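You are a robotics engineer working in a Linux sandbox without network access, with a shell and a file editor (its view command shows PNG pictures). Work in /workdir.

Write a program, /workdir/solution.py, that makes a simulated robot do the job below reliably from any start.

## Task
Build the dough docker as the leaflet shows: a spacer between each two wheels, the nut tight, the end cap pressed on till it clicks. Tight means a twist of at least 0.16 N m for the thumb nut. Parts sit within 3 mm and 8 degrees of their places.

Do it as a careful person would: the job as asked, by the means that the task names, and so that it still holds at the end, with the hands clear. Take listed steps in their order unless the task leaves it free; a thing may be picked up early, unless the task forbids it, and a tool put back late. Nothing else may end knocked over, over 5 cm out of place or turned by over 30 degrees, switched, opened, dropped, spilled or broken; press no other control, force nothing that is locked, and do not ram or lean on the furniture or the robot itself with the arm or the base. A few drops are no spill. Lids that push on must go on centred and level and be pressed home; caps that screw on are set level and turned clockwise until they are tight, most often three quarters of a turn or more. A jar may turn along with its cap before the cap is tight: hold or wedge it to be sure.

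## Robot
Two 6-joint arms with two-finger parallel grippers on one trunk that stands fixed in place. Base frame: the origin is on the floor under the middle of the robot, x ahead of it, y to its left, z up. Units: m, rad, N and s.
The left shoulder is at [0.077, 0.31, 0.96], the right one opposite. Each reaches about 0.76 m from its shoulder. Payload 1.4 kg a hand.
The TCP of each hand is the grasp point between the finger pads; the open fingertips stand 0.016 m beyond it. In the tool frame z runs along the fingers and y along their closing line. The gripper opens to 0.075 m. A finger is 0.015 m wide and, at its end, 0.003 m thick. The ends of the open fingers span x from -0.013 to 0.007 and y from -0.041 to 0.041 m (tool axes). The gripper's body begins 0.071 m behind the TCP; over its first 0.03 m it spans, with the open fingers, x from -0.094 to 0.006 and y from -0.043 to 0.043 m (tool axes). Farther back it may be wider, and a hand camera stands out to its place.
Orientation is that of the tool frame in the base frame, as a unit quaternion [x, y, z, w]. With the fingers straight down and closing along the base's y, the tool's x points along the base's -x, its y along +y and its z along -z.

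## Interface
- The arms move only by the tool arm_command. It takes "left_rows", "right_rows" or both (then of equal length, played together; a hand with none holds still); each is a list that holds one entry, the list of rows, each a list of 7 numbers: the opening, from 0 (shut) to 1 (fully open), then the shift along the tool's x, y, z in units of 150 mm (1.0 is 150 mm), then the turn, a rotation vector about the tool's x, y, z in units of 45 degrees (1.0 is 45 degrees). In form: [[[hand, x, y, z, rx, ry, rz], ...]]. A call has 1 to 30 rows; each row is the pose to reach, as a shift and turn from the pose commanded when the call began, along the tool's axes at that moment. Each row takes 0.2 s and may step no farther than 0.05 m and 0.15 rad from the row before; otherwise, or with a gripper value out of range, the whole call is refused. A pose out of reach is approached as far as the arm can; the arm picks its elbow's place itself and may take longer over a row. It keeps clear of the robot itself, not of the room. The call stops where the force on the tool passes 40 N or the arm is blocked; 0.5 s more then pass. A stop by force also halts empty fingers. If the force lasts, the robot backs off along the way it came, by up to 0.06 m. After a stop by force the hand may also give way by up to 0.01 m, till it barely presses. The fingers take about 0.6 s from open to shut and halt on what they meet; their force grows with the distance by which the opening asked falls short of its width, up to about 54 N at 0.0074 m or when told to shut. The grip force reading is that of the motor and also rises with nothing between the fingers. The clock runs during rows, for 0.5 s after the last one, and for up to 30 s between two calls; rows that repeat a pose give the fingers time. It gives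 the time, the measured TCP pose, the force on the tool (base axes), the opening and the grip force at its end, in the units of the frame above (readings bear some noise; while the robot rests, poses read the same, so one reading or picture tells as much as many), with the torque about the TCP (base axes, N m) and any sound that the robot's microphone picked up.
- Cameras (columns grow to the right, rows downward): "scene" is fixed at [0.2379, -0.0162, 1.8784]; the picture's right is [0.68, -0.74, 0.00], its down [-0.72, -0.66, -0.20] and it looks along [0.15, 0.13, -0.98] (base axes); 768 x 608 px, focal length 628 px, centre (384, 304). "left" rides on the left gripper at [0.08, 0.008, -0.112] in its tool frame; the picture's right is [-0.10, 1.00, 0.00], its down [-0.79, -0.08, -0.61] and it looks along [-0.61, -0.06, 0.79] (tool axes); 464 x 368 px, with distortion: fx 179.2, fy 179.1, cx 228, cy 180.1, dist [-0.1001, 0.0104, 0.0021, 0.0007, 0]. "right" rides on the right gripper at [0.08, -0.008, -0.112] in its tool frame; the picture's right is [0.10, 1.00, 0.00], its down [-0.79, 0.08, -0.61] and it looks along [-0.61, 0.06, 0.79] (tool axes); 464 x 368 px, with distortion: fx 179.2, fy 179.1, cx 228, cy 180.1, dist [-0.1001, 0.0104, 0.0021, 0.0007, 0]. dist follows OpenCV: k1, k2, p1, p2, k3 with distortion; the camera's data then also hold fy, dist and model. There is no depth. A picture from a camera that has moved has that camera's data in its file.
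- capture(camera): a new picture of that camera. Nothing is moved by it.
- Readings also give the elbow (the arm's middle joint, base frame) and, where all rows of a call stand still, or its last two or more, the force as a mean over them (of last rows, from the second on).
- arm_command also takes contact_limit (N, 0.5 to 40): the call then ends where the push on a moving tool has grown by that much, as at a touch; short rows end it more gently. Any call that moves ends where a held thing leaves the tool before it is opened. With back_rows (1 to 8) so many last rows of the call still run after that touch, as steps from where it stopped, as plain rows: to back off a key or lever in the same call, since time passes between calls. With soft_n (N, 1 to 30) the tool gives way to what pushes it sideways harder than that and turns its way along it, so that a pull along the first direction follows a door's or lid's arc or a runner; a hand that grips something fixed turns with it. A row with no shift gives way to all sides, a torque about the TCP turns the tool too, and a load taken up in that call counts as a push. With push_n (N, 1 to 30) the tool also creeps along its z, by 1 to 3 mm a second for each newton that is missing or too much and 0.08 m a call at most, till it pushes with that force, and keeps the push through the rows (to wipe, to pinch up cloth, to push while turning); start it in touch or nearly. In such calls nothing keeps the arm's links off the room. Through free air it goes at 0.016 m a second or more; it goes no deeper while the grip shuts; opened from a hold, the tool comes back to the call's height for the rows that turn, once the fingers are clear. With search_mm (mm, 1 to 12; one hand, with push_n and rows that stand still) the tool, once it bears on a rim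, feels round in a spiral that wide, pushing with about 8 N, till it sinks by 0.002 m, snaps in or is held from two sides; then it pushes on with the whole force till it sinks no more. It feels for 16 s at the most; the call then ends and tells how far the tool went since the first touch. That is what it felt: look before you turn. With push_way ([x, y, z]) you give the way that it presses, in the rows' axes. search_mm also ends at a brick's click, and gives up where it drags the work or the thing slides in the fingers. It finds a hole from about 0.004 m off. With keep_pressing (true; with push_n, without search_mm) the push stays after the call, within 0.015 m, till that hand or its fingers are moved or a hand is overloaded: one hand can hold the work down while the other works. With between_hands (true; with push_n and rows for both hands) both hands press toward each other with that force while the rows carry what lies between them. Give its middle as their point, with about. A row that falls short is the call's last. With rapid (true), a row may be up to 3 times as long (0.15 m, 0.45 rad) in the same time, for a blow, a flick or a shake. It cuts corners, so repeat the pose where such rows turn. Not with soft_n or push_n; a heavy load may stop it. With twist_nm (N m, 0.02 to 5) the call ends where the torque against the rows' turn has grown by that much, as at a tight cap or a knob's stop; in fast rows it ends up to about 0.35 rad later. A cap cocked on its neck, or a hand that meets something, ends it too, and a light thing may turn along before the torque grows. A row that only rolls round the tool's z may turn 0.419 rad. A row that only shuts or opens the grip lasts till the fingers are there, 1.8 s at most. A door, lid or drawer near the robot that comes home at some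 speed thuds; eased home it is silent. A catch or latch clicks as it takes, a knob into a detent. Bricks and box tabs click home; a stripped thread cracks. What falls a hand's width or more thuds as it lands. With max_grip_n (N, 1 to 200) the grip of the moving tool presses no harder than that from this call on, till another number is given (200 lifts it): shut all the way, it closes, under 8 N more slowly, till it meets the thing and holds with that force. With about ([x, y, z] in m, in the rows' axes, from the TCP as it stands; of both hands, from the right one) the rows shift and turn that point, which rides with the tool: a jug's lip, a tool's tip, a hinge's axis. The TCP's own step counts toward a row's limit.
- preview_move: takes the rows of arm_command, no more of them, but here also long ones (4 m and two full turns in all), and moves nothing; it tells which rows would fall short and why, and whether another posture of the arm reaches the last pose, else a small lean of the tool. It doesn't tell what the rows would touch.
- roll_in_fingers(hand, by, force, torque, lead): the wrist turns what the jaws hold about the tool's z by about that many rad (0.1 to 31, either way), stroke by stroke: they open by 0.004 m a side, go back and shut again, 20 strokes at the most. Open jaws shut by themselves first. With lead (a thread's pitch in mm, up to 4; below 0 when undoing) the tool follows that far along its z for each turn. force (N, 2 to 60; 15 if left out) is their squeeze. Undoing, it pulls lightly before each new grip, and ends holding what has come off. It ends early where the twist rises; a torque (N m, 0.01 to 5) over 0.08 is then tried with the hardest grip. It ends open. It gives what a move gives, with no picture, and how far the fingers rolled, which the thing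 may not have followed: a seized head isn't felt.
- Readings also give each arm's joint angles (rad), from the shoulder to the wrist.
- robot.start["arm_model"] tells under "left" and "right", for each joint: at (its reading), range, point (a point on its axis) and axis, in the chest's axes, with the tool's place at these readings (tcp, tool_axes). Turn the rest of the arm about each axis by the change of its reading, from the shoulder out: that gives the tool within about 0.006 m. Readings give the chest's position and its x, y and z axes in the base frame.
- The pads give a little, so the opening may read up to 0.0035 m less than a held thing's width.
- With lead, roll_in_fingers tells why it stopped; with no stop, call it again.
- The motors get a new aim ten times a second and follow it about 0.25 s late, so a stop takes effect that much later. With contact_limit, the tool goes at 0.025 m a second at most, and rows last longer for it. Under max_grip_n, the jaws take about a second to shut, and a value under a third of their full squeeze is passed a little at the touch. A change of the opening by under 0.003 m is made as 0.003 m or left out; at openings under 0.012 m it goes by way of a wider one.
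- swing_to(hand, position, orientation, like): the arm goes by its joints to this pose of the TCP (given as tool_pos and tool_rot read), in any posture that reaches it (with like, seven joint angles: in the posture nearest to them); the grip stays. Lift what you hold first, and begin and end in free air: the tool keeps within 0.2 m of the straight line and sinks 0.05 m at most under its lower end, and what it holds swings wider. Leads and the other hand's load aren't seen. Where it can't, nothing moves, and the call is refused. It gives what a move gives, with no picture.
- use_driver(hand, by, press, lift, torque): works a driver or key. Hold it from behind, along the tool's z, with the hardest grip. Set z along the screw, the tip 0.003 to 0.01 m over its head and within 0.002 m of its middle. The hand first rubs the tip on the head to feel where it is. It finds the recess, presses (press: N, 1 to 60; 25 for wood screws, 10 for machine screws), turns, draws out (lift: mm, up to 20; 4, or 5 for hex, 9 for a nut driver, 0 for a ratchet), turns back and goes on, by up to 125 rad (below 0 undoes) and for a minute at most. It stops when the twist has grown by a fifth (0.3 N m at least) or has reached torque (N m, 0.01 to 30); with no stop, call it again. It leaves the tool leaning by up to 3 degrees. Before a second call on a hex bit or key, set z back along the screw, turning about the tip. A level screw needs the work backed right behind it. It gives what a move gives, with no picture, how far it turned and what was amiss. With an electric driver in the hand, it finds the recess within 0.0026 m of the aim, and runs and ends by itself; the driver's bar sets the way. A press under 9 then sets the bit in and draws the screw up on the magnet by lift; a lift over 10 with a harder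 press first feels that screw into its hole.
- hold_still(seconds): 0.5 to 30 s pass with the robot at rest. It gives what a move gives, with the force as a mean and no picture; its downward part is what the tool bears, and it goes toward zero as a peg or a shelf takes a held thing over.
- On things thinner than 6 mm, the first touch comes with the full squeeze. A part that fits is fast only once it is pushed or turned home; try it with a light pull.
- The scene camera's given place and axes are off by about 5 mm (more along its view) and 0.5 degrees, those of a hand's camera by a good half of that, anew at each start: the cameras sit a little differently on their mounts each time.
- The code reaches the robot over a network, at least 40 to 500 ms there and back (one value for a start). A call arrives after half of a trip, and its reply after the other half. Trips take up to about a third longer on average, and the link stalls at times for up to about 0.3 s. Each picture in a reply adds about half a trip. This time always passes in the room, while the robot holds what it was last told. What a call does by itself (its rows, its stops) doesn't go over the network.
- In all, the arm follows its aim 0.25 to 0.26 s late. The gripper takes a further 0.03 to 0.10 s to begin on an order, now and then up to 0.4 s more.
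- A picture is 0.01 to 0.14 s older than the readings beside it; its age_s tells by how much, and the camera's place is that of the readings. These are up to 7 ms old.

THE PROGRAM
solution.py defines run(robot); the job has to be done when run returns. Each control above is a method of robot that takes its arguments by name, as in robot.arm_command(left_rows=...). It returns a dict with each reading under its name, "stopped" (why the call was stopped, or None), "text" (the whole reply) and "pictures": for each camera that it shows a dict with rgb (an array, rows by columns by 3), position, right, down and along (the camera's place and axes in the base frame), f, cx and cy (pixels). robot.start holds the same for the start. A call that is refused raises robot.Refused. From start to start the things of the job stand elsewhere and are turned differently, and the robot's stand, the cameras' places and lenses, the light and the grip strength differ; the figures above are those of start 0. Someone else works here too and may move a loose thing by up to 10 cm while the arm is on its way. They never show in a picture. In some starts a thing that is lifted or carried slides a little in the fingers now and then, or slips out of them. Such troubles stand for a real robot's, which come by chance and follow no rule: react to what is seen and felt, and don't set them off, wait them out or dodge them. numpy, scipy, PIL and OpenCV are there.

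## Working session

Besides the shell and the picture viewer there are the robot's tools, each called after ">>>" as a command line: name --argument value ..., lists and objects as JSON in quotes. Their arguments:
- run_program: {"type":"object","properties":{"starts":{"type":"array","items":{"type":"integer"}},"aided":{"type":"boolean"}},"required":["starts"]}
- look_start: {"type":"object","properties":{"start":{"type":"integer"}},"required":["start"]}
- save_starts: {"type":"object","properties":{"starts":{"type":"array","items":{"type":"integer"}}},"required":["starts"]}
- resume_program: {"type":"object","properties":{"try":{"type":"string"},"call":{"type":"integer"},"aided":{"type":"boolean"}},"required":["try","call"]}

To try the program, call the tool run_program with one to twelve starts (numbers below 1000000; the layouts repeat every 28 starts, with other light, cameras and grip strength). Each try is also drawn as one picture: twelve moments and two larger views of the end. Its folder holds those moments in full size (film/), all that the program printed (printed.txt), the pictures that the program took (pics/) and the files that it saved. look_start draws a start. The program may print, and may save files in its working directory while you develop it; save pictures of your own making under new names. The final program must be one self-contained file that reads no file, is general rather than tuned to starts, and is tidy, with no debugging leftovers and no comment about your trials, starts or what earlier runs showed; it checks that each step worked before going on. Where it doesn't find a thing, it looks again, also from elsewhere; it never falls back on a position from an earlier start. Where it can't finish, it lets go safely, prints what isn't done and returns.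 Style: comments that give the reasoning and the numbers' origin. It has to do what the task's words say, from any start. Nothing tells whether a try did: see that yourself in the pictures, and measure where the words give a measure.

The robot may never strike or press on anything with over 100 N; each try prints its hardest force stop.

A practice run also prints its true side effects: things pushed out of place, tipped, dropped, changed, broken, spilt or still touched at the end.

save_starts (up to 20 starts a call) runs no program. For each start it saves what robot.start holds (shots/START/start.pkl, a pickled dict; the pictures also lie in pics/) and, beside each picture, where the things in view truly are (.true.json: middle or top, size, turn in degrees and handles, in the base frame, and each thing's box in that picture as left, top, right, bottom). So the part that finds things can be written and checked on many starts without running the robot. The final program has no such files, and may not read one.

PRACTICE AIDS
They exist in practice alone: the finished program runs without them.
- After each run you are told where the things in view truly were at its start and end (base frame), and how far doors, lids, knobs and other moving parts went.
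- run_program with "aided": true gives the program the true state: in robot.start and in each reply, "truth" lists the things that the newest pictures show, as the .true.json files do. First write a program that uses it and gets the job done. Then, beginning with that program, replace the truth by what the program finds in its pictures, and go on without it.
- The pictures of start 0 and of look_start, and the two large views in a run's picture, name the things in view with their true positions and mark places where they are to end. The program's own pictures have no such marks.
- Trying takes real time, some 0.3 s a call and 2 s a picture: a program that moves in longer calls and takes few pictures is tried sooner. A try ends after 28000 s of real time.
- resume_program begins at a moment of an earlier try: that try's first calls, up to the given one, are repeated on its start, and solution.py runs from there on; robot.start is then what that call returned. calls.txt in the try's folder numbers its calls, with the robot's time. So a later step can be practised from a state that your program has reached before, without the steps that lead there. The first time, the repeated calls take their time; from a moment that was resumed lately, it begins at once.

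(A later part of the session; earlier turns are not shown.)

```bash
cd /workdir/w; cat src/e_bench.py src/f_plan.py
```

```text
# --------------------------------------------------------------------------------------------- the work bench

def box(x0, x1, y0, y1, z0, z1):
    return np.array([(x, y, z) for x in (x0, x1) for y in (y0, y1) for z in (z0, z1)])


class Part:
    def __init__(self, fit, kind, place, yaw):
        self.fit, self.kind, self.yaw, self.sightings = fit, kind, yaw, 0
        self.mark = fit.unknowns([*place[:2], TABLE + SIZE[kind][1] / 2], [0.05, 0.05, 0.0001])

    @property
    def place(self):
        return self.fit.x[self.mark]


class Bench:
    """What is known of the table, the jig and the arms, and the looking that keeps it up to date."""

    def __init__(self, robot):
        self.robot, self.fit = robot, Fit()
        self.arms = {side: Arm(robot, side, self.fit) for side in ('left', 'right')}
        self.overhead = Mount(self.fit, 0.006, 0.01)
        self.parts, self.screws, self.jig = [], [], None
        self.foot, self.foot_cov = None, np.eye(2) * 0.003 ** 2  # where the axle stands
        self.stacked, self.tops = [], [FOOT]  # the kinds on the axle, and the height of each one's top
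        self.fingertips = {}

    def axle(self, z):
        """The point of the axle's middle line at a height."""
        return np.r_[self.jig[:2, 3] if self.foot is None else self.foot, z]

    def stack_top(self):
        return self.tops[-1]

    def stack(self, kind):
        self.stacked.append(kind)
        self.tops.append(RESTS.get(kind, self.stack_top()) + SIZE[kind][1])

    def unstack(self):
        self.stacked.pop()
        self.tops.pop()

    def loose(self, kind):
        return [part for part in self.parts if part.kind == kind]

    def jig_solids(self):
        solids = [box(0.035, 0.058, -0.008, 0.008, TABLE, 0.834), box(0.055, 0.17, -0.014, 0.014, 0.81, 0.84),
                  box(0.105, 0.162, -0.022, 0.022, TABLE, 0.825),
                  np.r_[ring(0.004) + UP * FOOT, ring(0.004) + UP * TIP]]
        if self.stacked:
            radius = max(map(outer_radius, self.stacked))
            solids.append(np.r_[ring(radius) + UP * FOOT, ring(radius) + UP * self.stack_top()])
        return [apply(self.jig, s) for s in solids]

    def weight(self, view, place, pixels=0.2):
        """A pixel's weight: the matching's own scatter, and 0.15 mm for what the models leave out."""
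        scale = view.lens.K[0, 0] / np.linalg.norm(place - view.T[:3, 3])
        return np.eye(2) / np.hypot(pixels, 0.00015 * scale)

    def look(self, arm=None, picture=None):
        """Take a picture with a hand's camera or the overhead one, and fit it in."""
        name = arm.side if arm else 'scene'
        picture = picture or self.robot.capture(camera=name)['pictures'][name]
        if arm:
            shot = arm.shot = Shot(arm.errors, Lens(picture), camera_pose(picture), arm.posture())
        else:
            shot = Shot(self.overhead, Lens(picture), camera_pose(picture))
        self.fit.shots.append(shot)
        view = View(picture, shot.place(self.fit.x))
        for again in range(3):
            self.mask(view, arm)
            found = view.loose_parts()
            shot.seen, shot.settled = [], False
            self.fit.solve(1 if again else 0)
            pairs = self.fit.pair(shot, [p.mark for p in self.parts], [p.kind for p in self.parts], found)
            for i, k in pairs.items():
                part = self.parts[k]
                shot.seen.append((part.mark, found[i]['uv'],
                                  self.weight(view, part.place, 0.2 if found[i]['clean'] else 0.8)))
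            self.fit.solve(2 if len(self.fit.shots) < 30 else 1)
            before, view.T = view.T, shot.place(self.fit.x)
            if np.linalg.norm(rotvec(before[:3, :3].T @ view.T[:3, :3])) < 0.01:
                break
        self.mask(view, arm)
        self.update_parts(view, shot, found, pairs)
        self.update_jig(view, shot)
        if arm:
            self.fit_mount(view, arm)
        self.fit.solve(1)
        view.T = shot.place(self.fit.x)
        if arm:
            self.update_axle(view, arm)
        return view

    def mask(self, view, arm, jig=True, held=True):
        """Mark what the hands, the parts in them and the jig hide."""
        view.hidden[:] = 0
        for other in self.arms.values():
            tool = view.T @ inv(arm.mounted()) if other is arm else other.tool()
            solids = other.solids(tool)
            if other.held and (held or other is not arm):
                solids += [apply(tool @ other.held.pose, s) for s in part_solids(other.held.kind)]
            view.hide([s for s in solids if other is arm or view.shows(s, -60).all()])
        if jig and self.jig is not None:
            view.hide(self.jig_solids())

    def update_parts(self, view, shot, found, pairs):
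        """Parts that are gone from their places are struck off, and those in new places are added."""
        kept = set()
        for i, k in list(pairs.items()):
            part = self.parts[k]
            off = np.linalg.norm(view.px(part.place) - found[i]['uv'])
            if found[i]['clean'] and off * self.weight(view, part.place)[0, 0] > 5:
                shot.seen = [s for s in shot.seen if s[0] is not part.mark]
                del pairs[i]
                continue
            kept.add(k)
            if found[i]['clean']:
                part.yaw, part.sightings = found[i]['yaw'], part.sightings + 1
        fresh = [(f, view.hit(f['uv'], TABLE + SIZE[f['kind']][1] / 2)) for i, f in enumerate(found) if i not in pairs]
        parts = []
        for k, part in enumerate(self.parts):
            spots = part.place + ring(SIZE[part.kind][0] * 0.7, 8)
            bare = view.shows(spots).all() and sample(view.wood, view.px(spots)).mean() > 0.8
            taken = any(f['clean'] and np.linalg.norm(place - part.place) < 0.012 for f, place in fresh)
            if k in kept or not (bare or taken):
                parts.append(part)
        for f, place in fresh:
            if self.on_table(place) and all(np.linalg.norm(place - part.place) > 0.012 for part in parts):
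                part = Part(self.fit, f['kind'], place, f['yaw'])
                part.sightings = int(f['clean'])
                shot.seen.append((part.mark, f['uv'], self.weight(view, place, 0.2 if f['clean'] else 0.8)))
                parts.append(part)
        self.parts = parts

    def on_table(self, place):
        """Whether a part can lie at a place: what seems to lie behind the leaflets is printed on them."""
        if self.jig is None:
            return True
        x, y, _ = apply(inv(self.jig), place)
        return -0.35 < x < 0.4 and not any(x0 + 0.02 < x < x1 and y0 + 0.02 < y < y1 - 0.02 for x0, x1, y0, y1, _ in ROOM)

    def update_jig(self, view, shot):
        """The four screws of the jig's plate stay in sight when the loose parts are gone."""
        if self.jig is None:
            self.jig = view.jig()
            if self.jig is None:
                return
            self.screws = [None] * len(SCREWS)
        for i, place in enumerate(apply(self.jig, SCREWS)):
            mark = self.screws[i]
            uv = view.screw(place, 0.01) if mark is None else view.screw(self.fit.x[mark], 0.003)
            if uv is not None:
                if mark is None:
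                    mark = self.screws[i] = self.fit.unknowns(view.hit(uv, place[2]), [0.02, 0.02, 0.001])
                shot.seen.append((mark, uv, self.weight(view, place, 0.25)))
        known = [i for i, mark in enumerate(self.screws) if mark is not None]
        if len(known) >= 3:
            given, seen = np.array(SCREWS)[known] @ [1, 1j, 0], self.fit.x[[self.screws[i] for i in known]] @ [1, 1j, 0]
            yaw = np.angle(np.vdot(given - given.mean(), seen - seen.mean()))
            origin = seen.mean() - given.mean() * np.exp(1j * yaw)
            self.jig = pose([origin.real, origin.imag, 0], rot(UP * yaw))

    def update_axle(self, view, arm):
        """The frame lies loose in its jig and creeps when it is touched, so the axle is followed from close by."""
        if self.jig is None or arm.on_axle or np.linalg.norm(self.axle(TIP) - view.T[:3, 3]) > 0.21:
            return
        self.mask(view, arm, jig=False)
        self.unsettle(0.0002)
        if self.stacked and self.stacked[-1] != 'wheel':
            # The top part has 0.7 mm of play, but it keeps a short bare end from being mistaken for something behind.
            top = self.top_part(view)
            if top is not None:
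                ahead = np.r_[(top - view.T[:3, 3])[:2], 0] / np.linalg.norm((top - view.T[:3, 3])[:2])
                self.axle_seen(self.axle(0), [(way, way @ (top - self.axle(0)), spread) for way, spread in
                                              ((np.cross(ahead, UP), 0.0005), (ahead, 0.0015))])
        self.axle_seen(self.axle(0), view.rod(self.axle(0), self.foot_cov, self.stack_top() + 0.006))

    def axle_seen(self, start, offsets):
        """A Kalman step for each (direction, offset from the start, spread)."""
        for way, offset, spread in offsets:
            way, surprise = way[:2], offset - way @ (self.axle(0) - start)
            variance = way @ self.foot_cov @ way + spread ** 2
            log('   rod', '%.2f of %.2f' % (surprise * 1000, variance ** 0.5 * 1000))
            if surprise ** 2 > 16 * variance:
                self.unsettle(0.001)
                continue
            gain = self.foot_cov @ way / variance
            self.foot = self.axle(0)[:2] + gain * surprise
            self.foot_cov = self.foot_cov - np.outer(gain, gain) * variance

    def top_part(self, view, level=-1):
        """The middle of the stack's top part as a picture shows it, or None. Level -2 takes the one under it as top."""
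        kind = self.stacked[level]
        z = self.tops[level] - SIZE[kind][1] / 2
        uv, score = view.match(kind, pose(self.axle(z)), rod=self.axle(TIP))
        log('   top', kind, '%.2f' % score)
        return view.hit(uv, z) if score > 0.8 else None

    def shows_as_top(self, view, level):
        """Whether a picture shows the part at a level of the stack in its place, with nothing on it."""
        if self.stacked[level] != 'wheel':
            place = self.top_part(view, level)
            return place is not None and np.linalg.norm((place - self.axle(0))[:2]) < 0.006
        # Lower wheels and the leaflet are as white as a wheel, but only this one hides the part under it.
        face, under = (sample(view.maps[self.stacked[k]], view.px(self.axle(self.tops[k]) + ring(0.0075))).mean()
                       for k in (level, level - 1))
        log('   face %.2f %.2f' % (face, under))
        return face > 0.6 and under < 0.25

    def top_is_there(self, view, arm):
        """Whether the last part has arrived in its place on the stack; None if the picture does not tell."""
        self.mask(view, arm, jig=False)
        if view.shows(self.axle(self.stack_top()) + ring(0.012, 8)).all():
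            if self.shows_as_top(view, -1):
                return True
            if len(self.stacked) == 1 or self.shows_as_top(view, -2):
                return False
        return None

    def unsettle(self, by=0.0007):
        """Allow for the frame having shifted since it was last seen."""
        self.foot_cov = self.foot_cov + np.eye(2) * by ** 2

    def fit_mount(self, view, arm):
        """The fingertips show how the camera sits on its hand."""
        done = [s for s in self.fit.shots if s.camera is arm.errors.mount]
        if len(done) >= 6 or arm.opening < OPEN or arm.width < OPEN - 0.001:
            return
        shot = Shot(arm.errors.mount, view.lens, arm.camera)
        for sign in (-1, 1):
            found = view.fingertip(view.T @ inv(arm.mounted()), sign, OPEN)
            if found:
                if (arm.side, sign) not in self.fingertips:
                    self.fingertips[arm.side, sign] = self.fit.unknowns(found[0], [0.0002] * 3)
                shot.seen.append((self.fingertips[arm.side, sign], found[1], np.eye(2) / 0.3))
        if shot.seen:
            self.fit.shots.append(shot)


# ---------------------------------------------------------------------------------------------------- planning

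BEAM = (0.15, 0.92)  # the front and the top of the beam that bears the arms, in the base frame
CARRY = 0.955  # the TCP's height on the way: a held part then passes the axle's tip by 0.02 m


def hand_spheres(width):
    """The hand with its camera as spheres in the tool frame: x, y, z, radius."""
    finger = [(0.003, 0.015, 0.003), (-0.005, 0.015, 0.003), (0.003, 0.007, 0.004), (-0.013, 0.007, 0.003),
              (0.003, -0.003, 0.006), (-0.024, -0.003, 0.004), (0, -0.017, 0.009), (-0.02, -0.017, 0.007),
              (-0.04, -0.017, 0.005), *[(x, z, t) for x in (-0.005, -0.025, -0.045, -0.065) for z, t in
                                        ((-0.036, 0.017), (-0.052, 0.026))], (-0.085, -0.052, 0.02)]
    spheres = [(x, sign * (width + t) / 2, z, t / 2) for x, z, t in finger for sign in (-1, 1)]
    spheres += [(x, y, -0.08, 0.02) for x in (-0.078, -0.055, -0.033, -0.01) for y in (-0.036, -0.012, 0.012, 0.036)]
    spheres += [(-0.044, 0, z, 0.035) for z in (-0.11, -0.135, -0.16)]
    return np.array(spheres + [(x, 0, -0.122, 0.012) for x in (0, 0.02, 0.04, 0.06)] + [(0.085, 0, -0.12, 0.019)])


def grasp_pose(kind, place, yaw, pitch):
    """The hand round a part that lies on the table at a place. Pitched fingers meet it with a corner of their ends."""
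    R, corner = aim(yaw, pitch), np.array([0.007, 0, 0.014])
    if kind == 'wheel':
        # The corner rests in the notch between two pins, 3.3 mm in radius and 5.3 mm either side of the middle.
        end, back = np.array([np.sin(pitch), -np.cos(pitch)]), np.array([-np.cos(pitch), -np.sin(pitch)])
        ahead, up = (end @ [0.0053, 0.0045] - 0.0033) * end + (back @ [-0.0053, 0.0045] - 0.0033) * back
    else:
        # The part's axis crosses the pads just above the corner, which is rounded and barely clears the table.
        ahead, up = 0.007 * pitch - 0.008, 0.0003 + max(0, 0.002 * np.cos(pitch) - 0.003 * np.sin(pitch))
    return pose(np.r_[place[:2], TABLE] + rot(UP * yaw) @ [ahead, 0, up] - R @ corner, R)


def ready_width(kind):
    return 2 * outer_radius(kind) + (0.008 if kind == 'wheel' else 0.011)


class Planner:
    """Chooses poses and ways that the arms can reach and that keep them clear of everything else."""

    def __init__(self, bench):
        self.bench = bench

    def room(self, spheres, skip=None, axle=True):
        """The least distance of some spheres from the fixtures, the parts, the axle and the robot's beam."""
        bench, (points, radii) = self.bench, (spheres[:, :3], spheres[:, 3])
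        x, y, z = apply(inv(bench.jig), points).T[..., None]
        x0, x1, y0, y1, top = np.transpose(JIG + ROOM)
        outside = [np.stack([np.maximum(x0 - x, x - x1), np.maximum(y0 - y, y - y1), z - top], -1)]
        posts = [(*p.place[:2], outer_radius(p.kind), TABLE + SIZE[p.kind][1]) for p in bench.parts if p is not skip]
        posts += [(*arm.base, 0.06, 0.98) for arm in bench.arms.values()]
        if axle:
            posts += [(*bench.axle(0)[:2], AXLE_RADIUS + 0.004, TIP),
                      (*bench.axle(0)[:2], PIN_REACH, bench.stack_top())]
        posts = np.array(posts)
        sideways = np.linalg.norm(points[:, None, :2] - posts[:, :2], axis=-1) - posts[:, 2]
        outside.append(np.stack([sideways, np.minimum(sideways, 0), z - posts[:, 3]], -1))
        outside.append((points - [BEAM[0], 0, BEAM[1]])[:, None] - [0, 10, 0])
        outside = np.concatenate(outside, 1)
        distance = np.linalg.norm(np.maximum(outside, 0), axis=-1) + np.minimum(outside.max(-1), 0)
        return (distance.min(1) - radii).min()

    def hand_room(self, T, width, **options):
        spheres = hand_spheres(width)
        return self.room(np.c_[apply(T, spheres[:, :3]), spheres[:, 3]], **options)

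    def slack(self, arm, T):
        """How far the joints are from their limits at a pose; below 0 if the forearm would meet something."""
        _, q, slack = arm.solve(T)
        if slack > 0:
            p = arm.chain.forward(q)[2]
            links = np.vstack([np.linspace(p[i], p[i + 1], 4) for i in (2, 3, 4)])
            if self.room(np.c_[links, np.full(len(links), 0.04)]) < 0.005:
                return -1.0
        return slack

    def round_axle(self, yaw, pitch, z):
        """The hand round a part on the axle that has its underside at a height."""
        return shifted(grasp_pose('spacer', self.bench.axle(0), yaw, pitch), UP * (z - TABLE))

    def works(self, arm, yaw, pitch, lowest):
        """Whether a hand can come down the axle to a height."""
        high, low = (self.round_axle(yaw, pitch, z) for z in (TIP + 0.03, lowest))
        return self.hand_room(low, 0.05, axle=False) > 0.004 and all(self.slack(arm, T) > 0.08 for T in (high, low))

    def at_axle(self, arm, pitch, lowest):
        """The heading in which a hand of this pitch best works at the axle, down to a height; or None."""
        yaws = arm.heading(self.bench.axle(0)) + np.radians([0, -15, 15, -30, 30])
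        return next((yaw for yaw in yaws if self.works(arm, yaw, pitch, lowest)), None)

    def stroke(self, arms):
        """The widest clockwise swing of a hand round the nut: (arm, pitch, headings in steps of one row)."""
        step, most, best = 0.14, 22, (None, 0, [])  # 22 headings keep a call's turn under half a circle
        for arm in sorted(arms, key=lambda a: np.linalg.norm(self.bench.axle(0)[:2] - a.base)):
            for pitch in np.radians([30, 20, 40]):
                middle = self.at_axle(arm, pitch, SEAT) if len(best[2]) < most else None
                if middle is not None:
                    left, right = (next((n for n in range(13) if not self.works(arm, middle + way * (n + 1), pitch, SEAT)),
                                        13) for way in (step, -step))
                    yaws = middle + step * np.arange(left, -right - 1, -1)
                    if len(yaws) > len(best[2]):
                        best = arm, pitch, yaws[max(0, len(yaws) - most) // 2:][:most]
        return best

    def snap(self, part, yaw):
        """For a wheel, the nearest heading that puts each finger between two pins."""
        if part.kind != 'wheel':
            return yaw
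        step = 2 * np.pi / PINS
        return yaw + (part.yaw + step / 2 - np.pi / 2 - yaw + step / 2) % step - step / 2

    def grasp(self, parts, arms, avoid=()):
        """The best (part, arm, yaw, pitch, yaw at the axle) to take one of some parts with, or None.

        Fingers that point straight down reach only 0.45 m; 30 degrees of pitch reach 0.62 m, and at 50 degrees, with
        0.70 m, the camera is down at the table. A part stays level only if the pitch stays, so it must suit the axle
        too. The cost grows with odd postures, nearness to other things and nearness to the joints' limits.
        """
        options, works = [], {}
        for part in parts:
            for arm in arms:
                far = np.linalg.norm(part.place[:2] - arm.base)
                swings = range(-108, 109, 36) if part.kind == 'wheel' else range(-108, 109, 12)
                for pitch in (10, 20, 25, 30, 35, 40, 44, 47, 50):
                    if far > 0.51 + 0.004 * pitch or (part.kind == 'wheel' and pitch < 20):
                        continue
                    for swing in swings:
                        yaw = self.snap(part, arm.heading(part.place) + np.radians(swing))
                        cost = ((pitch - 34) / 15) ** 2 + ((yaw - arm.heading(part.place)) / 0.8) ** 2 + far
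                        cost += 1.5 * (part.sightings < 2)
                        cost += sum(a is arm and np.linalg.norm(p - part.place) < 0.02 and abs(y - yaw) < 0.3
                                    for a, p, y in avoid) * 2
                        options.append((cost, part, arm, yaw, np.radians(pitch)))
        best, plan = np.inf, None
        for cost, part, arm, yaw, pitch in sorted(options, key=lambda option: option[0]):
            if cost > best:
                break
            T = grasp_pose(part.kind, part.place, yaw, pitch)
            room = self.hand_room(T, ready_width(part.kind), skip=part)
            cost += 6 * max(0, 1 - room / 0.007) ** 2
            if room < -0.001 or cost > best:
                continue
            if (arm, pitch) not in works:
                works[arm, pitch] = self.at_axle(arm, pitch, max(self.bench.stack_top(), 0.835))
            if works[arm, pitch] is None:
                continue
            slack = min(self.slack(arm, T), self.slack(arm, shifted(T, UP * 0.03)))
            cost += 3 * max(0, 1 - slack / 0.35) ** 2
            if slack > 0.04 and cost < best:
                best, plan = cost, (part, arm, yaw, pitch, works[arm, pitch])
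        return plan

    def above(self, arm, T):
        """A pose at carrying height from which the hand can come down to T in a straight line."""
        if T[2, 3] > CARRY - 0.025:
            return shifted(T, UP * max(0, CARRY - T[2, 3]))
        out = rot(UP * arm.heading(T[:3, 3]))[:, 0]
        best = None
        for shift in (0, -0.03, 0.04, -0.06, 0.08, 0.12):
            top = shifted(T, UP * (CARRY - T[2, 3]) + shift * out)
            way = [between(T, top, share) for share in (0.25, 0.5, 0.75, 1)]
            merit = min(min(self.slack(arm, P) / 0.1, self.hand_room(P, OPEN, axle=not arm.on_axle) / 0.008)
                        for P in way)
            if best is None or merit > best[0]:
                best = merit, top
            if merit > 1:
                break
        return best[1]

    def route(self, arm, goal):
        """Up, across and down. The way across bends round the arm's base, as the joints like it."""
        first, last = self.above(arm, arm.tool()), self.above(arm, goal)
        swing = arm.heading(last[:3, 3]) - arm.heading(first[:3, 3])
        base = np.r_[arm.base, 0]
        straight = turn(-UP * swing, base) @ last
        n = 1 + int(abs(swing) / 0.2)
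        return [turn(UP * swing * i / n, base) @ between(first, straight, i / n) for i in range(n + 1)] + [goal]
```

```bash
cd /workdir/w; cat src/g_job.py
```

```text
# ----------------------------------------------------------------------------------------------------- the job

GRIP = 30  # N
HOVER = 0.006  # a held part waits this far over the tip
PECK = 0.009  # and is then sent this far below it, which is as deep as the cap goes by itself
TWIST = 0.25  # N m: the 0.16 asked for and a margin for the joints' friction; the grip slips at about 0.4


class Held:
    """A part in a hand: its pose in the tool frame, the grasp that took it and the opening that it keeps."""

    def __init__(self, kind, pose_in_tool, taken_at, width):
        self.kind, self.pose, self.taken_at, self.width = kind, pose_in_tool, taken_at, width


class Search:
    """The odds of where the axle's tip really is, from where the pictures put it: ahead and sideways.

    The pictures tell least well how far ahead it is. A bore finds the rounded tip from about 1.2 mm off.
    """
    GRID = np.mgrid[-35:36, -20:21].transpose(1, 2, 0) * 0.0002

    def __init__(self, ahead):
        self.odds = (1 + (((self.GRID - [ahead, 0]) / [0.0011, 0.0005]) ** 2).sum(-1) / 6) ** -4

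    def finds(self, offset):
        return 1 / (1 + np.exp((np.linalg.norm(self.GRID - offset, axis=-1) - 0.0012) / 0.0003))

    def best(self):
        chances = cv2.filter2D(self.odds, -1, self.finds((0, 0)), borderType=cv2.BORDER_CONSTANT)
        return self.GRID.reshape(-1, 2)[chances.argmax()]

    def tried(self, offset, found):
        self.odds = self.odds * (self.finds(offset) if found else 1 - 0.9 * self.finds(offset))

    def mean(self):
        return np.tensordot(self.odds, self.GRID, 2) / self.odds.sum()


class Job:
    def __init__(self, robot):
        self.bench = Bench(robot)
        self.planner = Planner(self.bench)
        self.arms, self.busy = list(self.bench.arms.values()), None
        self.failed_grasps = []
        self.ahead = {'left': 0.0, 'right': 0.0}  # how much farther ahead each hand has found the tip than seen it

    # Getting about, and looking

    def travel(self, arm, *goals):
        """Take a hand to a pose and on through some more, after the other one has made room. Tells if it got there."""
        if self.busy not in (None, arm):
            self.park(self.busy)
        self.busy = arm
        if not arm.in_step and not arm.held:
            arm.move(self.planner.above(arm, arm.tool()))
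            arm.resync()
        stopped = arm.move(*self.planner.route(arm, goals[0]), *goals[1:], stride=0.03 if arm.held else 0.04)
        if stopped:
            log('travel stopped', stopped, arm.reply['text'])
        return not stopped

    def park(self, arm):
        side = np.sign(arm.base[1])
        rest = pose([*(arm.base + [0.25, side * 0.17]), 1.0], aim(side * 0.6, 0.25))
        arm.move(*self.planner.route(arm, rest), stride=0.04)
        self.busy = None

    def peer(self, arm, place, swing, pitch):
        """Take a picture with the hand at a place, as little pitched as it can be there. Gives the view or None."""
        for more in (0, 10, 20):
            T = pose(place, aim(arm.heading(place) + np.radians(swing), np.radians(pitch + more)))
            if self.planner.slack(arm, T) > 0.1 and self.planner.hand_room(T, OPEN) > 0.015:
                self.travel(arm, T)
                return self.bench.look(arm)
        return None

    def short_of(self, arm, place, back, z, out=0.0):
        """A point on an arm's way to a place, or on a way that is swung outwards from that by some degrees."""
        ahead = rot(UP * (arm.heading(place) + np.sign(arm.base[1]) * np.radians(out)))[:, 0]
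        return np.r_[arm.base, z] + np.clip(np.linalg.norm(place[:2] - arm.base) - back, 0.3, 0.55) * ahead

    def survey(self):
        """Find the jig, then look at the table and the axle with each hand from the postures it will work in."""
        bench = self.bench
        bench.look(picture=bench.robot.start['pictures']['scene'])
        if bench.jig is None:
            raise Unfinished('the jig was not found')
        for arm in self.arms:
            self.park(arm)
            arm.resync()
        bench.look()
        self.arms = [arm for arm in self.arms if np.linalg.norm(bench.axle(0)[:2] - arm.base) < 0.64]
        for arm in self.arms:
            # Short of the axle (m), over its tip (m), pitch, the hand's swing and the arm's swing outwards (degrees).
            for back, over, pitch, swing, out in ((0.2, 0.09, 15, 0, 0), (0.12, 0.06, 15, 30, 22),
                                                  (0.1, 0.05, 25, -30, 22), (0.02, 0.05, 35, -30, 0),
                                                  (0.02, 0.045, 35, 30, 0), (0.03, 0.045, 25, 0, 0)):
                self.peer(arm, self.short_of(arm, bench.axle(0), back, TIP + over, out), swing, pitch)

    def look_round(self, kind, count):
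        """Search the table, from overhead and then from close by, till some number of a kind are known to lie on it."""
        bench = self.bench
        if self.busy:
            self.park(self.busy)
        bench.look()
        for spot in apply(bench.jig, [(x, y, 0) for x in (0.1, -0.12) for y in (-0.1, 0.1, -0.25, 0.25)]):
            if len(bench.loose(kind)) < count:
                arm = min(self.arms, key=lambda a: np.linalg.norm(spot[:2] - a.base))
                self.peer(arm, self.short_of(arm, spot, 0.08, CARRY), 0, 15)
        return len(bench.loose(kind)) >= count

    # Taking a part

    def follow(self, arm, part):
        """The part as the last picture shows it: itself, or a like one close to its place. None if it is not there."""
        for other in self.bench.loose(part.kind):
            if np.linalg.norm(other.place - part.place) < 0.006:
                if any(seen[0] is other.mark for seen in arm.shot.seen):
                    return other
                log('! target unseen')
                other.sightings -= 2
                if other.sightings < 0:
                    self.bench.parts.remove(other)
        return None

    def see_held(self, arm, view, spread, least=0.0):
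        """Correct the held part's place by its picture, if it is off by some pixels at least; tells if it is seen.

        spread is how unsure the place is ahead, sideways and in height.
        """
        held, tool = arm.held, arm.tool()
        self.bench.mask(view, arm, jig=False, held=False)
        T = tool @ held.pose
        uv, score = view.match(held.kind, T)
        if score < 0.55:
            log('held unseen', score)
            return False
        expected, slope = view.lens.slopes(view.T, T[None, :3, 3])
        log('held px', uv - expected[0], 'score %.2f' % score)
        if np.linalg.norm(uv - expected[0]) >= least:
            level = rot(UP * heading_of(tool)) * spread
            A = slope[0] @ level
            shift = level @ A.T @ np.linalg.solve(A @ A.T + 0.3 ** 2 * np.eye(2), uv - expected[0])
            held.pose = inv(tool) @ shifted(T, shift)
        return True

    def pick(self, part, arm, yaw, pitch):
        """Take a part from the table; tells whether it is in the hand."""
        bench, kind, over = self.bench, part.kind, UP * 0.017
        arm.opening = ready_width(kind)
        arm.lags[0, 1] = 0
        goal = grasp_pose(kind, part.place, yaw, pitch)
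        if not self.travel(arm, shifted(goal, 2 * over), shifted(goal, 1.4 * over), shifted(goal, over)):
            return False
        for _ in range(3):
            bench.look(arm)
            part = self.follow(arm, part)
            if part is None:
                return False
            log('over', arm.miss() * 1000)
            arm.learn()
            yaw = self.planner.snap(part, yaw)
            goal = grasp_pose(kind, part.place, yaw, pitch)
            if np.linalg.norm(arm.miss(goal)[:2]) < 0.003:
                break
            arm.move(shifted(goal, 1.6 * over), shifted(goal, over), stride=0.006)
        if arm.move(goal, stride=0.004):
            return False
        log('down', arm.miss() * 1000)
        arm.grip(0, max_grip_n=GRIP)
        bench.parts.remove(part)
        if abs(arm.width + 0.0015 - 2 * SIZE[kind][0]) > 0.0025:
            log('bad width', arm.width)
            arm.grip(ready_width(kind))
            return False
        arm.held = Held(kind, inv(arm.tool()) @ pose(part.place), goal, arm.width)
        view = bench.look(arm)
        log('grasp off', arm.miss() * 1000, 'width %.1f' % (arm.width * 1000))
        # Flat pads only push a part sideways, but a wheel's pins also draw it towards its seat on the fingers.
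        tool, place = arm.tool(), part.place.copy()
        if kind == 'wheel':
            place[:2] += 0.5 * (tool - goal)[:2, 3]
        arm.held.pose = inv(tool) @ pose(place, rot(UP * part.yaw))
        arm.held.pose[1, 3] = 0
        self.see_held(arm, view, [0.001 if kind == 'wheel' else 0.0004, 0.001, 0.0003])
        log('held', arm.held.pose[:3, 3] * 1000)
        arm.move(shifted(goal, UP * 0.025), stride=0.008)
        return True

    def holds(self, arm):
        """Whether the part is still between the fingers."""
        if arm.held and arm.width < arm.held.width - 0.003:
            log('lost', arm.width, arm.reply['text'])
            arm.held = None
        return arm.held is not None

    def put_back(self, arm):
        """Set the held part down where it was taken from."""
        goal = arm.held.taken_at
        self.travel(arm, shifted(goal, UP * 0.025))
        arm.move(goal, stride=0.004)
        arm.grip(ready_width(arm.held.kind))
        arm.held = None
        arm.move(shifted(goal, UP * 0.03), stride=0.01)
        self.bench.look(arm)

    def take(self, kind):
        """Get a part of some kind into a hand. Gives the arm and its heading at the axle."""
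        for _ in range(6):
            plan = self.planner.grasp(self.bench.loose(kind), self.arms, self.failed_grasps)
            if plan is None:
                log('! no plan', kind, [p.place for p in self.bench.loose(kind)])
                self.look_round(kind, ORDER[len(self.bench.stacked):].count(kind))
                continue
            part, arm, yaw, pitch, yaw_at_axle = plan
            log('---', kind, arm.side, part.place, np.degrees([yaw, pitch, yaw_at_axle]), 't', arm.reply['t'])
            if self.pick(part, arm, yaw, pitch):
                return arm, yaw_at_axle
            self.failed_grasps.append((arm, part.place, yaw))
        raise Unfinished(f'no {kind} could be picked up')

    # Threading it on

    def over_axle(self, arm, yaw, z, offset=(0, 0)):
        """The hand's pose that has the held part level and centred on the axle, with its underside at a height."""
        held = arm.held.pose
        R = held[:3, :3].T
        R = rot(UP * (yaw - heading_of(R))) @ R
        middle = self.bench.axle(z + SIZE[arm.held.kind][1] / 2) + rot(UP * yaw) @ [*offset, 0]
        return pose(middle - R @ held[:3, 3], R)

    def hover(self, arm, yaw, offset, arrived):
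        """Bring the held part to rest just over the tip; tells whether it is still in the hand."""
        for _ in range(3):
            if not arrived:
                arm.move(*arm.run_in(self.over_axle(arm, yaw, TIP + HOVER, offset)), stride=0.01)
            if not self.holds(arm):
                return False
            view = self.bench.look(arm)
            self.see_held(arm, view, [0.0005, 0.001, 0.003], least=2.0)
            arm.learn(sideways=0.7)
            miss = arm.miss(self.over_axle(arm, yaw, TIP + HOVER, offset))
            log('hover', arm.miss() * 1000, 'off', miss * 1000, 'axle', self.bench.axle(0)[:2] * 1000)
            if abs(miss[0]) < 0.0018 and abs(miss[1]) < 0.0008 and miss[2] > 0.002 - HOVER:
                break
            arrived = False
        return True

    def thread_on(self, arm, yaw):
        """Set the held part down on the tip until it sinks on. Gives the offset where it did, or None.

        The arm is so soft that a part which misses presses with under 5 N and shows as a hand that stays high.
        """
        search, arrived = Search(self.ahead[arm.side]), False
        for _ in range(2):
            if not arrived and self.holds(arm):
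                arrived = self.travel(arm, *arm.run_in(self.over_axle(arm, yaw, TIP + HOVER, search.best())))
        for _ in range(10 if arrived else 0):
            offset = search.best()
            if not self.hover(arm, yaw, offset, arrived):
                break
            arm.move(self.over_axle(arm, yaw, TIP - PECK, offset), stride=0.003)
            log('peck', offset * 1000, arm.miss() * 1000)
            self.bench.unsettle()
            arm.on_axle, arrived = arm.miss()[2] < PECK - 0.004 and self.holds(arm), False
            search.tried(offset, arm.on_axle)
            if arm.on_axle:
                self.ahead[arm.side] += 0.6 * (search.mean()[0] - self.ahead[arm.side])
                return search.mean()
            arm.move(shifted(arm.goal, UP * (PECK + HOVER + 0.004)), stride=0.01)
            if not self.holds(arm):
                break
        return None

    def slide_down(self, arm, yaw, offset):
        """Lower a part that is on the axle as far as the hand can."""
        bench, kind = self.bench, arm.held.kind
        # The tip may come up between the fingers as far as their roots; the part slides down the rest by itself.
        low = max(RESTS.get(kind, bench.stack_top() + 0.003), TIP - 0.054 / -arm.goal[2, 2] - SIZE[kind][1] / 2)
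        # The shaft is a little thicker than the thread. A part that is held off centre catches on that step, though
        # it slips over it once it is free. Where it would then slide a long way, it is first tried a little aside.
        step = max(low, THREAD - 0.007)
        asides = [(0, 0), (-0.001, 0), (0.001, 0), (0, 0.001), (0, -0.001)]
        for i, aside in enumerate(asides if THREAD - bench.stack_top() > 0.11 else asides[:1]):
            lift = [self.over_axle(arm, yaw, THREAD + 0.007, offset + aside)] if i else []
            arm.move(*lift, self.over_axle(arm, yaw, step, offset + aside), stride=0.005)
            log('step', arm.miss() * 1000)
            if not self.holds(arm):
                break
            if arm.miss()[2] < 0.0045:
                if low < step:
                    arm.move(self.over_axle(arm, yaw, low, offset + aside), stride=0.008)
                    log('low', arm.miss() * 1000)
                break

    def let_go(self, arm, kind):
        """Open the hand at the axle and raise it over the tip."""
        arm.grip(2 * SIZE[kind][0] + 0.012)
        log('! let go', arm.sounds) if arm.sounds else None
        arm.held = None
        arm.move(shifted(arm.goal, UP * (TIP + 0.035 - arm.goal[2, 3])), stride=0.02)
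        arm.on_axle = False

    def sweep(self, arm):
        """Stroke down the axle with a finger on each side of it, to free a part that hangs on the way."""
        pitch, low = np.radians(35), max(self.bench.stack_top() + 0.004, TIP - 0.05)
        yaw = self.planner.at_axle(arm, pitch, low)
        if yaw is not None:
            arm.opening = 0.014
            self.travel(arm, *arm.run_in(self.planner.round_axle(yaw, pitch, TIP + HOVER)))
            arm.move(self.planner.round_axle(yaw, pitch, low), stride=0.005)
            self.let_go(arm, 'bush')

    def has_arrived(self, arm):
        """Whether the part that was let go is in its place. It has been felt on the axle, so no picture need tell."""
        bench, kind = self.bench, self.bench.stacked[-1]
        verdicts = [bench.top_is_there(bench.look(arm), arm)]
        for swing in (0, 30, -30):
            if verdicts[-1]:
                return True
            log('! verdicts', verdicts)
            if verdicts == [False, False] or verdicts == [None, False, False]:
                if self.look_round(kind, ORDER[len(bench.stacked):].count(kind) + 1):
                    return False
                self.sweep(arm)
            view = self.peer(arm, self.short_of(arm, bench.axle(0), 0.03, TIP + 0.025), swing, 15)
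            verdicts.append(None if view is None else bench.top_is_there(view, arm))
        if verdicts[-2:] == [False, False]:
            raise Unfinished(f'a {kind} is neither on the stack nor on the table')
        return True

    def press_home(self, arm):
        """Push the cap on till it clicks; tells whether it did.

        The arm gives about 5 mm to a newton, and would slide forwards and tilt as it is sent down. That would tip the
        loose frame, so each step also takes out what the hand has strayed by.
        """
        arm.grip(0, max_grip_n=45)
        start, relaxed, clicked = arm.tool(), shifted(arm.commanded, UP * 0.004), False
        for _ in range(20):
            shift, tilt = (arm.tool() - start)[:3, 3], rotvec(arm.tool()[:3, :3] @ start[:3, :3].T)
            if clicked or arm.force[2] > 25 or np.linalg.norm(shift[:2]) > 0.005 or shift[2] < -0.009:
                break
            command = pose(arm.commanded[:3, 3] - [*shift[:2], 0.005], rot(-tilt) @ arm.commanded[:3, :3])
            stopped = arm.play(steps(arm.commanded, command, 0.003))
            clicked = 'snap' in arm.sounds or 'click' in arm.sounds
            log('press', shift * 1000, arm.force, arm.sounds)
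            if stopped:
                break
        arm.play(steps(arm.commanded, relaxed, 0.015))
        return clicked

    def add(self, kind):
        """Put the next part on the stack."""
        bench = self.bench
        for _ in range(5):
            arm, yaw = self.take(kind)
            offset = self.thread_on(arm, yaw)
            if offset is not None and kind == 'cap' and not self.press_home(arm):
                arm.move(shifted(arm.goal, UP * 0.03), stride=0.005)
                arm.on_axle, offset = False, None
            if offset is None:
                if self.holds(arm):
                    self.put_back(arm)
                else:
                    self.look_round(kind, ORDER[len(bench.stacked):].count(kind))
                continue
            if kind != 'cap':
                self.slide_down(arm, yaw, offset)
            self.let_go(arm, kind)
            bench.stack(kind)
            if self.has_arrived(arm):
                return
            bench.unstack()
        raise Unfinished(f'a {kind} would not go on the axle')

    # Tightening the nut

    def tighten(self):
        """Turn the nut down its thread, stroke by stroke, until it has stopped two strokes running."""
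        bench, (radius, height) = self.bench, SIZE['nut']
        arm, pitch, yaws = self.planner.stroke(self.arms)
        if len(yaws) < 5:
            raise Unfinished('no hand can swing round the nut')
        log('stroke', arm.side, np.degrees(pitch), len(yaws), 't', arm.reply['t'])

        def around(yaw, over=0.001):
            return self.planner.round_axle(yaw, pitch, bench.stack_top() - height + over)

        def look_from(yaw):
            arm.opening = ready_width('nut')
            self.travel(arm, *arm.run_in(around(yaw, 0.025)))
            return bench.look(arm)

        stops = 0
        for _ in range(int(10 * 2 * np.pi / (yaws[0] - yaws[-1]))):  # the thread has six turns to go
            if arm.on_axle:
                arm.play([arm.command(around(yaw)) for yaw in yaws[-2::-1]])
                arm.goal = around(yaws[0])
            else:
                look_from(yaws[0])
                arm.learn()
                arm.move(around(yaws[0]), stride=0.005)
            arm.on_axle, start = True, arm.miss()
            log('back', start * 1000)
            if np.abs(start).max() > 0.0025:
                arm.learn(sideways=0.7)
            arm.grip(0, max_grip_n=GRIP)
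            gripped = abs(arm.width + 0.0015 - 2 * radius) < 0.0025
            stopped = gripped and arm.play([arm.command(around(yaw)) for yaw in yaws[1:]], twist_nm=TWIST)
            turned = (yaws[0] - arm.yaw() + 1) % (2 * np.pi) - 1
            log('turn %.0f' % np.degrees(turned), 'w %.1f' % (arm.width * 1000), arm.miss(around(arm.yaw())) * 1000, arm.torque, stopped, arm.sounds)
            bench.tops[-1] = max(SEAT + height, bench.stack_top() - LEAD * turned / (2 * np.pi))
            if gripped and not stopped:
                stops = 0
                arm.grip(ready_width('nut'))
                continue
            # A tight nut stops the next stroke within a few degrees; a chance rise of the joints' friction does not.
            if stopped and 'torque' in stopped:
                stops = stops + 1 if turned < 0.6 else 1
            arm.goal = arm.tool()
            self.let_go(arm, 'nut')
            bench.unsettle()
            if stops == 2:
                break
        else:
            raise Unfinished('the nut did not become tight')
        bench.tops[-1] = SEAT + height
        seen = [bench.top_is_there(look_from(yaw), arm) for yaw in (yaws[len(yaws) // 6], yaws[len(yaws) * 2 // 3])]
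        log('seen', seen)
        if seen == [False, False]:
            raise Unfinished('the nut binds before it is down on the stack')

    # The whole of it

    def build(self):
        self.survey()
        for kind in ORDER:
            self.add(kind)
            if kind == 'nut':
                self.tighten()

    def clear_away(self):
        """Let go of what is still held, where it can't fall, and take the hands out of the way."""
        arm = self.busy
        if arm:
            if self.holds(arm) and not arm.on_axle:
                self.put_back(arm)
            elif arm.on_axle:
                arm.goal = arm.tool()
                self.let_go(arm, arm.held.kind if arm.held else 'nut')
            self.park(arm)


def run(robot):
    job = Job(robot)
    try:
        job.build()
        print('The dough docker is built.')
    except (Unfinished, robot.Refused) as trouble:
        print(f'Not finished: {trouble}. Not yet on the axle:', ', '.join(ORDER[len(job.bench.stacked):]) or 'nothing')
    job.clear_away()


def log(*a):
    print(*a)
```

```bash
cd /workdir/w; cat dev.py; cat cond.py; cat ../solution.py; ls; ls ..
```

```text
import sys; sys.path.insert(0,'/workdir/w')
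import pickle, time, json
import sol
from sol import *
from lib import Log, load
from vis import sheet, truth
np.set_printoptions(precision=2,suppress=True,linewidth=200)
def report(b,start=None):
    x=b.fit.x; sd=np.sqrt(np.diag(b.fit.cov))
    for a in b.arms.values():
        e=x[a.errors.index]
        print(a.side,'off',np.degrees(e[:6]),'sag',np.degrees(e[6:12]),'dir',np.degrees(e[12:18]),'bt',e[18:21]*1000,'br',np.degrees(e[21:24]),'mt',e[24:27]*1000,'mr',np.degrees(e[27:30]))
    print('parts',{k:sum(p.kind==k for p in b.parts) for k in SIZE},'unknowns',len(x))
    if b.jig is not None: print('jig',b.jig[:2,3]*1000,np.degrees(rotvec(b.jig[:3,:3])[2]),[None if m is None else apply(inv(b.jig),x[m])*1000 for m in b.screws])
    if start is not None:
        T=truth(start); d=[min((t[1]-p.place for t in T if t[0]==p.kind),key=np.linalg.norm) for p in b.parts if p.kind!='cap']
        d=np.array(d)*1000; print('truth-est mean',d.mean(0),'sd',d.std(0))
def resid(b,shot):
    if not shot.seen: return '-'
    m,px,W=zip(*shot.seen); uv,_,_=b.fit.predict(shot,m); r=np.linalg.norm(px-uv,axis=1)
    return 'n %d med %.2f max %.2f shake %.1f'%(len(r),np.median(r),r.max(),np.linalg.norm(shot.shake))
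class Fake:
    def __init__(s,start): s.start=start
import os
class Rob(Log):
    def __init__(s,robot,n=0): Log.__init__(s,robot); s.n=n
    def __getattr__(s,n):
        g=Log.__getattr__(s,n)
        def f(**kw):
            s.n+=1; r=g(**kw)
            return r
        return f
def startno(): return int(os.getcwd().split('start')[-1].split('_')[0])
def attach(j,r):
    j.bench.robot=r
    for a in j.bench.arms.values(): a.robot=r
def save(j,tag,extra=None):
    r=j.bench.robot; attach(j,None)
    pickle.dump((j,r.n,extra),open('/workdir/w/ck/%s_%s.pkl'%(os.path.basename(os.getcwd()),tag),'wb'))
    attach(j,r); print('CK',tag,'call',r.n)
def restore(robot,name):
    j,n,extra=pickle.load(open('/workdir/w/ck/%s.pkl'%name,'rb')); attach(j,Rob(robot,n))
    return j,extra
def heading(a,p): d=p[:2]-a.base; return np.arctan2(d[1],d[0])
rad=np.radians
def st(a,lab,T=None):
    print(lab,'w %.1f'%(a.width*1000),'F',a.force,'M',a.torque,'g',a.reply[a.side+'_finger_force'],'' if T is None else (a.tool()-T)[:3,3]*1000,a.reply['stopped'] or '',[l for l in a.reply['text'].split('\n') if not l.startswith(('left','right','chest','t:'))])
def crops(run,idx,box=(150,90,310,220),S=3,n=4):
    L=load('/workdir/runs/'+run); pics=[p for n_,kw,r in L[1:] for p in r['pictures'].values()]
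    sheet([cv2.resize(pics[i]['rgb'][box[1]:box[3],box[0]:box[2],::-1],None,fx=S,fy=S,interpolation=cv2.INTER_CUBIC) for i in (idx if idx else range(len(pics)))],n)
def replay(run,ck):
    """views of a run with their fitted poses: list of (call, View, shot)"""
    j,n,_=pickle.load(open('/workdir/w/ck/%s.pkl'%ck,'rb')); b=j.bench
    out=[]
    for i,(nm,kw,r) in enumerate(load('/workdir/runs/'+run)):
        for c,p in r['pictures'].items():
            if nm=='start' or c=='scene': continue
            T=camera_pose(p); s=[s for s in b.fit.shots if s.posture is not None and np.allclose(s.read,T,atol=1e-7)]
            if s: out.append((i,c,p,s[0]))
    return j,out
class Replay:
    """feeds a run's logged replies back, whatever is asked"""
    def __init__(s,run,after=0):
        s.L=load('/workdir/runs/'+run); s.start=s.L[0][2]; s.i=after; s.n=after; s.Refused=ZeroDivisionError
    def __getattr__(s,name):
        def f(**kw):
            s.i+=1; s.n+=1
            if s.i>=len(s.L): raise EOFError
            n,k,r=s.L[s.i]
            assert n==name,(s.i,n,name)
            return r
        return f
def draw(v,solids,box=(170,110,300,200),S=6,lines=(),label=''):
    im=cv2.resize(v.rgb[box[1]:box[3],box[0]:box[2],::-1],None,fx=S,fy=S,interpolation=cv2.INTER_CUBIC)
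    f=lambda P:np.round(((v.px(P)-box[:2]+0.5)*S-0.5)*16).astype('i4')
    for s in solids: cv2.polylines(im,[cv2.convexHull(f(s))],True,(0,255,0),1,cv2.LINE_AA,4)
    for s in lines: cv2.polylines(im,[f(s)],False,(0,0,255),1,cv2.LINE_AA,4)
    cv2.putText(im,label,(3,14),0,0.5,(0,0,255),1)
    return im
def plot(x,ys,label='',W=300,H=130,ylim=None,grid=()):
    im=np.full((H,W,3),255,'u1'); lo,hi=ylim or (min(map(np.min,ys)),max(map(np.max,ys)))
    fx=lambda v:(np.asarray(v)-x[0])/(x[-1]-x[0])*(W-1)
    for g in grid: cv2.line(im,(int(fx(g)),0),(int(fx(g)),H),(210,210,210))
    for y,c in zip(ys,[(255,0,0),(0,0,255),(0,150,0),(0,0,0)]):
        cv2.polylines(im,[np.c_[fx(x),(H-3)*(hi-y)/(hi-lo+1e-9)].astype('i4')],False,c,1,cv2.LINE_AA)
    cv2.putText(im,label,(3,12),0,0.4,(0,0,0),1); cv2.rectangle(im,(0,0),(W-1,H-1),0); return im
def upgrade(j):
    if not hasattr(j,'ahead'): j.ahead={'left':0.0,'right':0.0}
    return j
def snap(j,a,name):
    p=j.bench.robot.capture(camera=a.side)['pictures'][a.side]; return p
class DJob(Job):
    """the real job, with checkpoints"""
    def add(s,kind):
        Job.add(s,kind); save(s,'s%d'%len(s.bench.stacked))
    def survey(s):
        Job.survey(s); save(s,'s0'); report(s.bench)
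    def tighten(s):
        Job.tighten(s); s.tight=True; save(s,'tight')
def carry_on(j,robot,upto=17):
    try:
        if j.bench.jig is None: j.survey()
        while len(j.bench.stacked)<upto:
            if len(j.bench.stacked)==16 and not getattr(j,'tight',0): j.tighten()
            j.add(ORDER[len(j.bench.stacked)])
        print('BUILT',len(j.bench.stacked))
    except (Unfinished,robot.Refused) as e: print('! NOT FINISHED',repr(e))
    j.clear_away()
def calls(run,items,box=(150,90,310,220),S=3,n=4):
    """crops of the first hand picture at or after each call number"""
    L=load('/workdir/runs/'+run); out=[]
    for c in items:
        while not [k for k in L[c][2]['pictures'] if k!='scene']: c+=1
        p=list(L[c][2]['pictures'].values())[0]['rgb']
        im=cv2.resize(p[box[1]:box[3],box[0]:box[2],::-1],None,fx=S,fy=S,interpolation=cv2.INTER_CUBIC); cv2.putText(im,'%s %d'%(run[4:],c),(3,14),0,0.5,(0,0,255),1); out.append(im)
    return out
import sys,re
for run in sys.argv[1:]:
    out=''
    for l in open(f'/workdir/runs/{run}/printed.txt'):
        n=re.findall(r'-?\d+\.?\d*(?:e-?\d+)?',l)
        if l.startswith('---'): w=l.split(); out+='\n%s %s p%.0f t%.0f'%(w[1],w[2][0],float(n[4]),float(n[-1]))
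        elif l.startswith('grasp off'): out+=' g(%.0f %.0f %.0f)'%tuple(map(float,n[:3]))
        elif l.startswith('held px'):
            if max(abs(float(n[0])),abs(float(n[1])))>2: out+=' px(%.0f %.0f %.2f)'%tuple(map(float,n[:3]))
        elif l.startswith('held unseen'): out+='?'
        elif l.startswith('hover'): out+='.'
        elif l.startswith('peck'): out+='[%g,%g|%.0f]'%(float(n[0]),float(n[1]),float(n[4]))
        elif l.startswith(('step','low')): out+=' %s%.0f'%(l[0],float(n[2]))
        elif l.startswith('   top'): top=n[0]
        elif l.startswith('   face'): top=n[0]+'/'+n[1]
        elif l.startswith('turn'): out+=' '+n[0]+('!' if 'stopped' in l else '')
        elif l.startswith('press'): out+=' p'+('SNAP%s'%n[5] if 'snap' in l else '')
        elif l.startswith(('lost','bad','travel','!','stroke','seen','BUILT','Not','The d','Trace','short','drag','parts')) or 'Error' in l: out+=' <'+l.strip()[:110]+'>'
        elif l.startswith('CK'): out+=' v%s #%s'%(globals().get('top',''),l.split()[-1])
    print('=====',run,out)
import sys; sys.path.insert(0,'/workdir/w')
from dev import *
def run(robot):
    carry_on(DJob(Rob(robot)),robot)
__pycache__
a.png
b.png
cal.py
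cal2.py
cal3.py
ck
cond.py
cr.py
dev.py
layouts.pkl
lib.py
m0.jpg
m12.jpg
m18.jpg
m24.jpg
m6.jpg
mk.sh
mont.py
posed_004_start1.pkl
posed_006_start1.pkl
r0.jpg
r16.jpg
rect.py
sol.py
src
strips.pkl
t1.py
t10.py
t11.py
t12.py
t13.py
t14.py
t15.py
t16.py
t17.py
t18.py
t19.py
t2.py
t20.py
t21.py
t22.py
t23.py
t24.py
t25.py
t26.py
t27.py
t28.py
t29.py
t3.py
t30.py
t4.py
t5.py
t6.py
t7.py
t8.py
t9.py
tab.py
up.py
v.jpg
vis.py
pics
runs
shots
solution.py
start0
w
```

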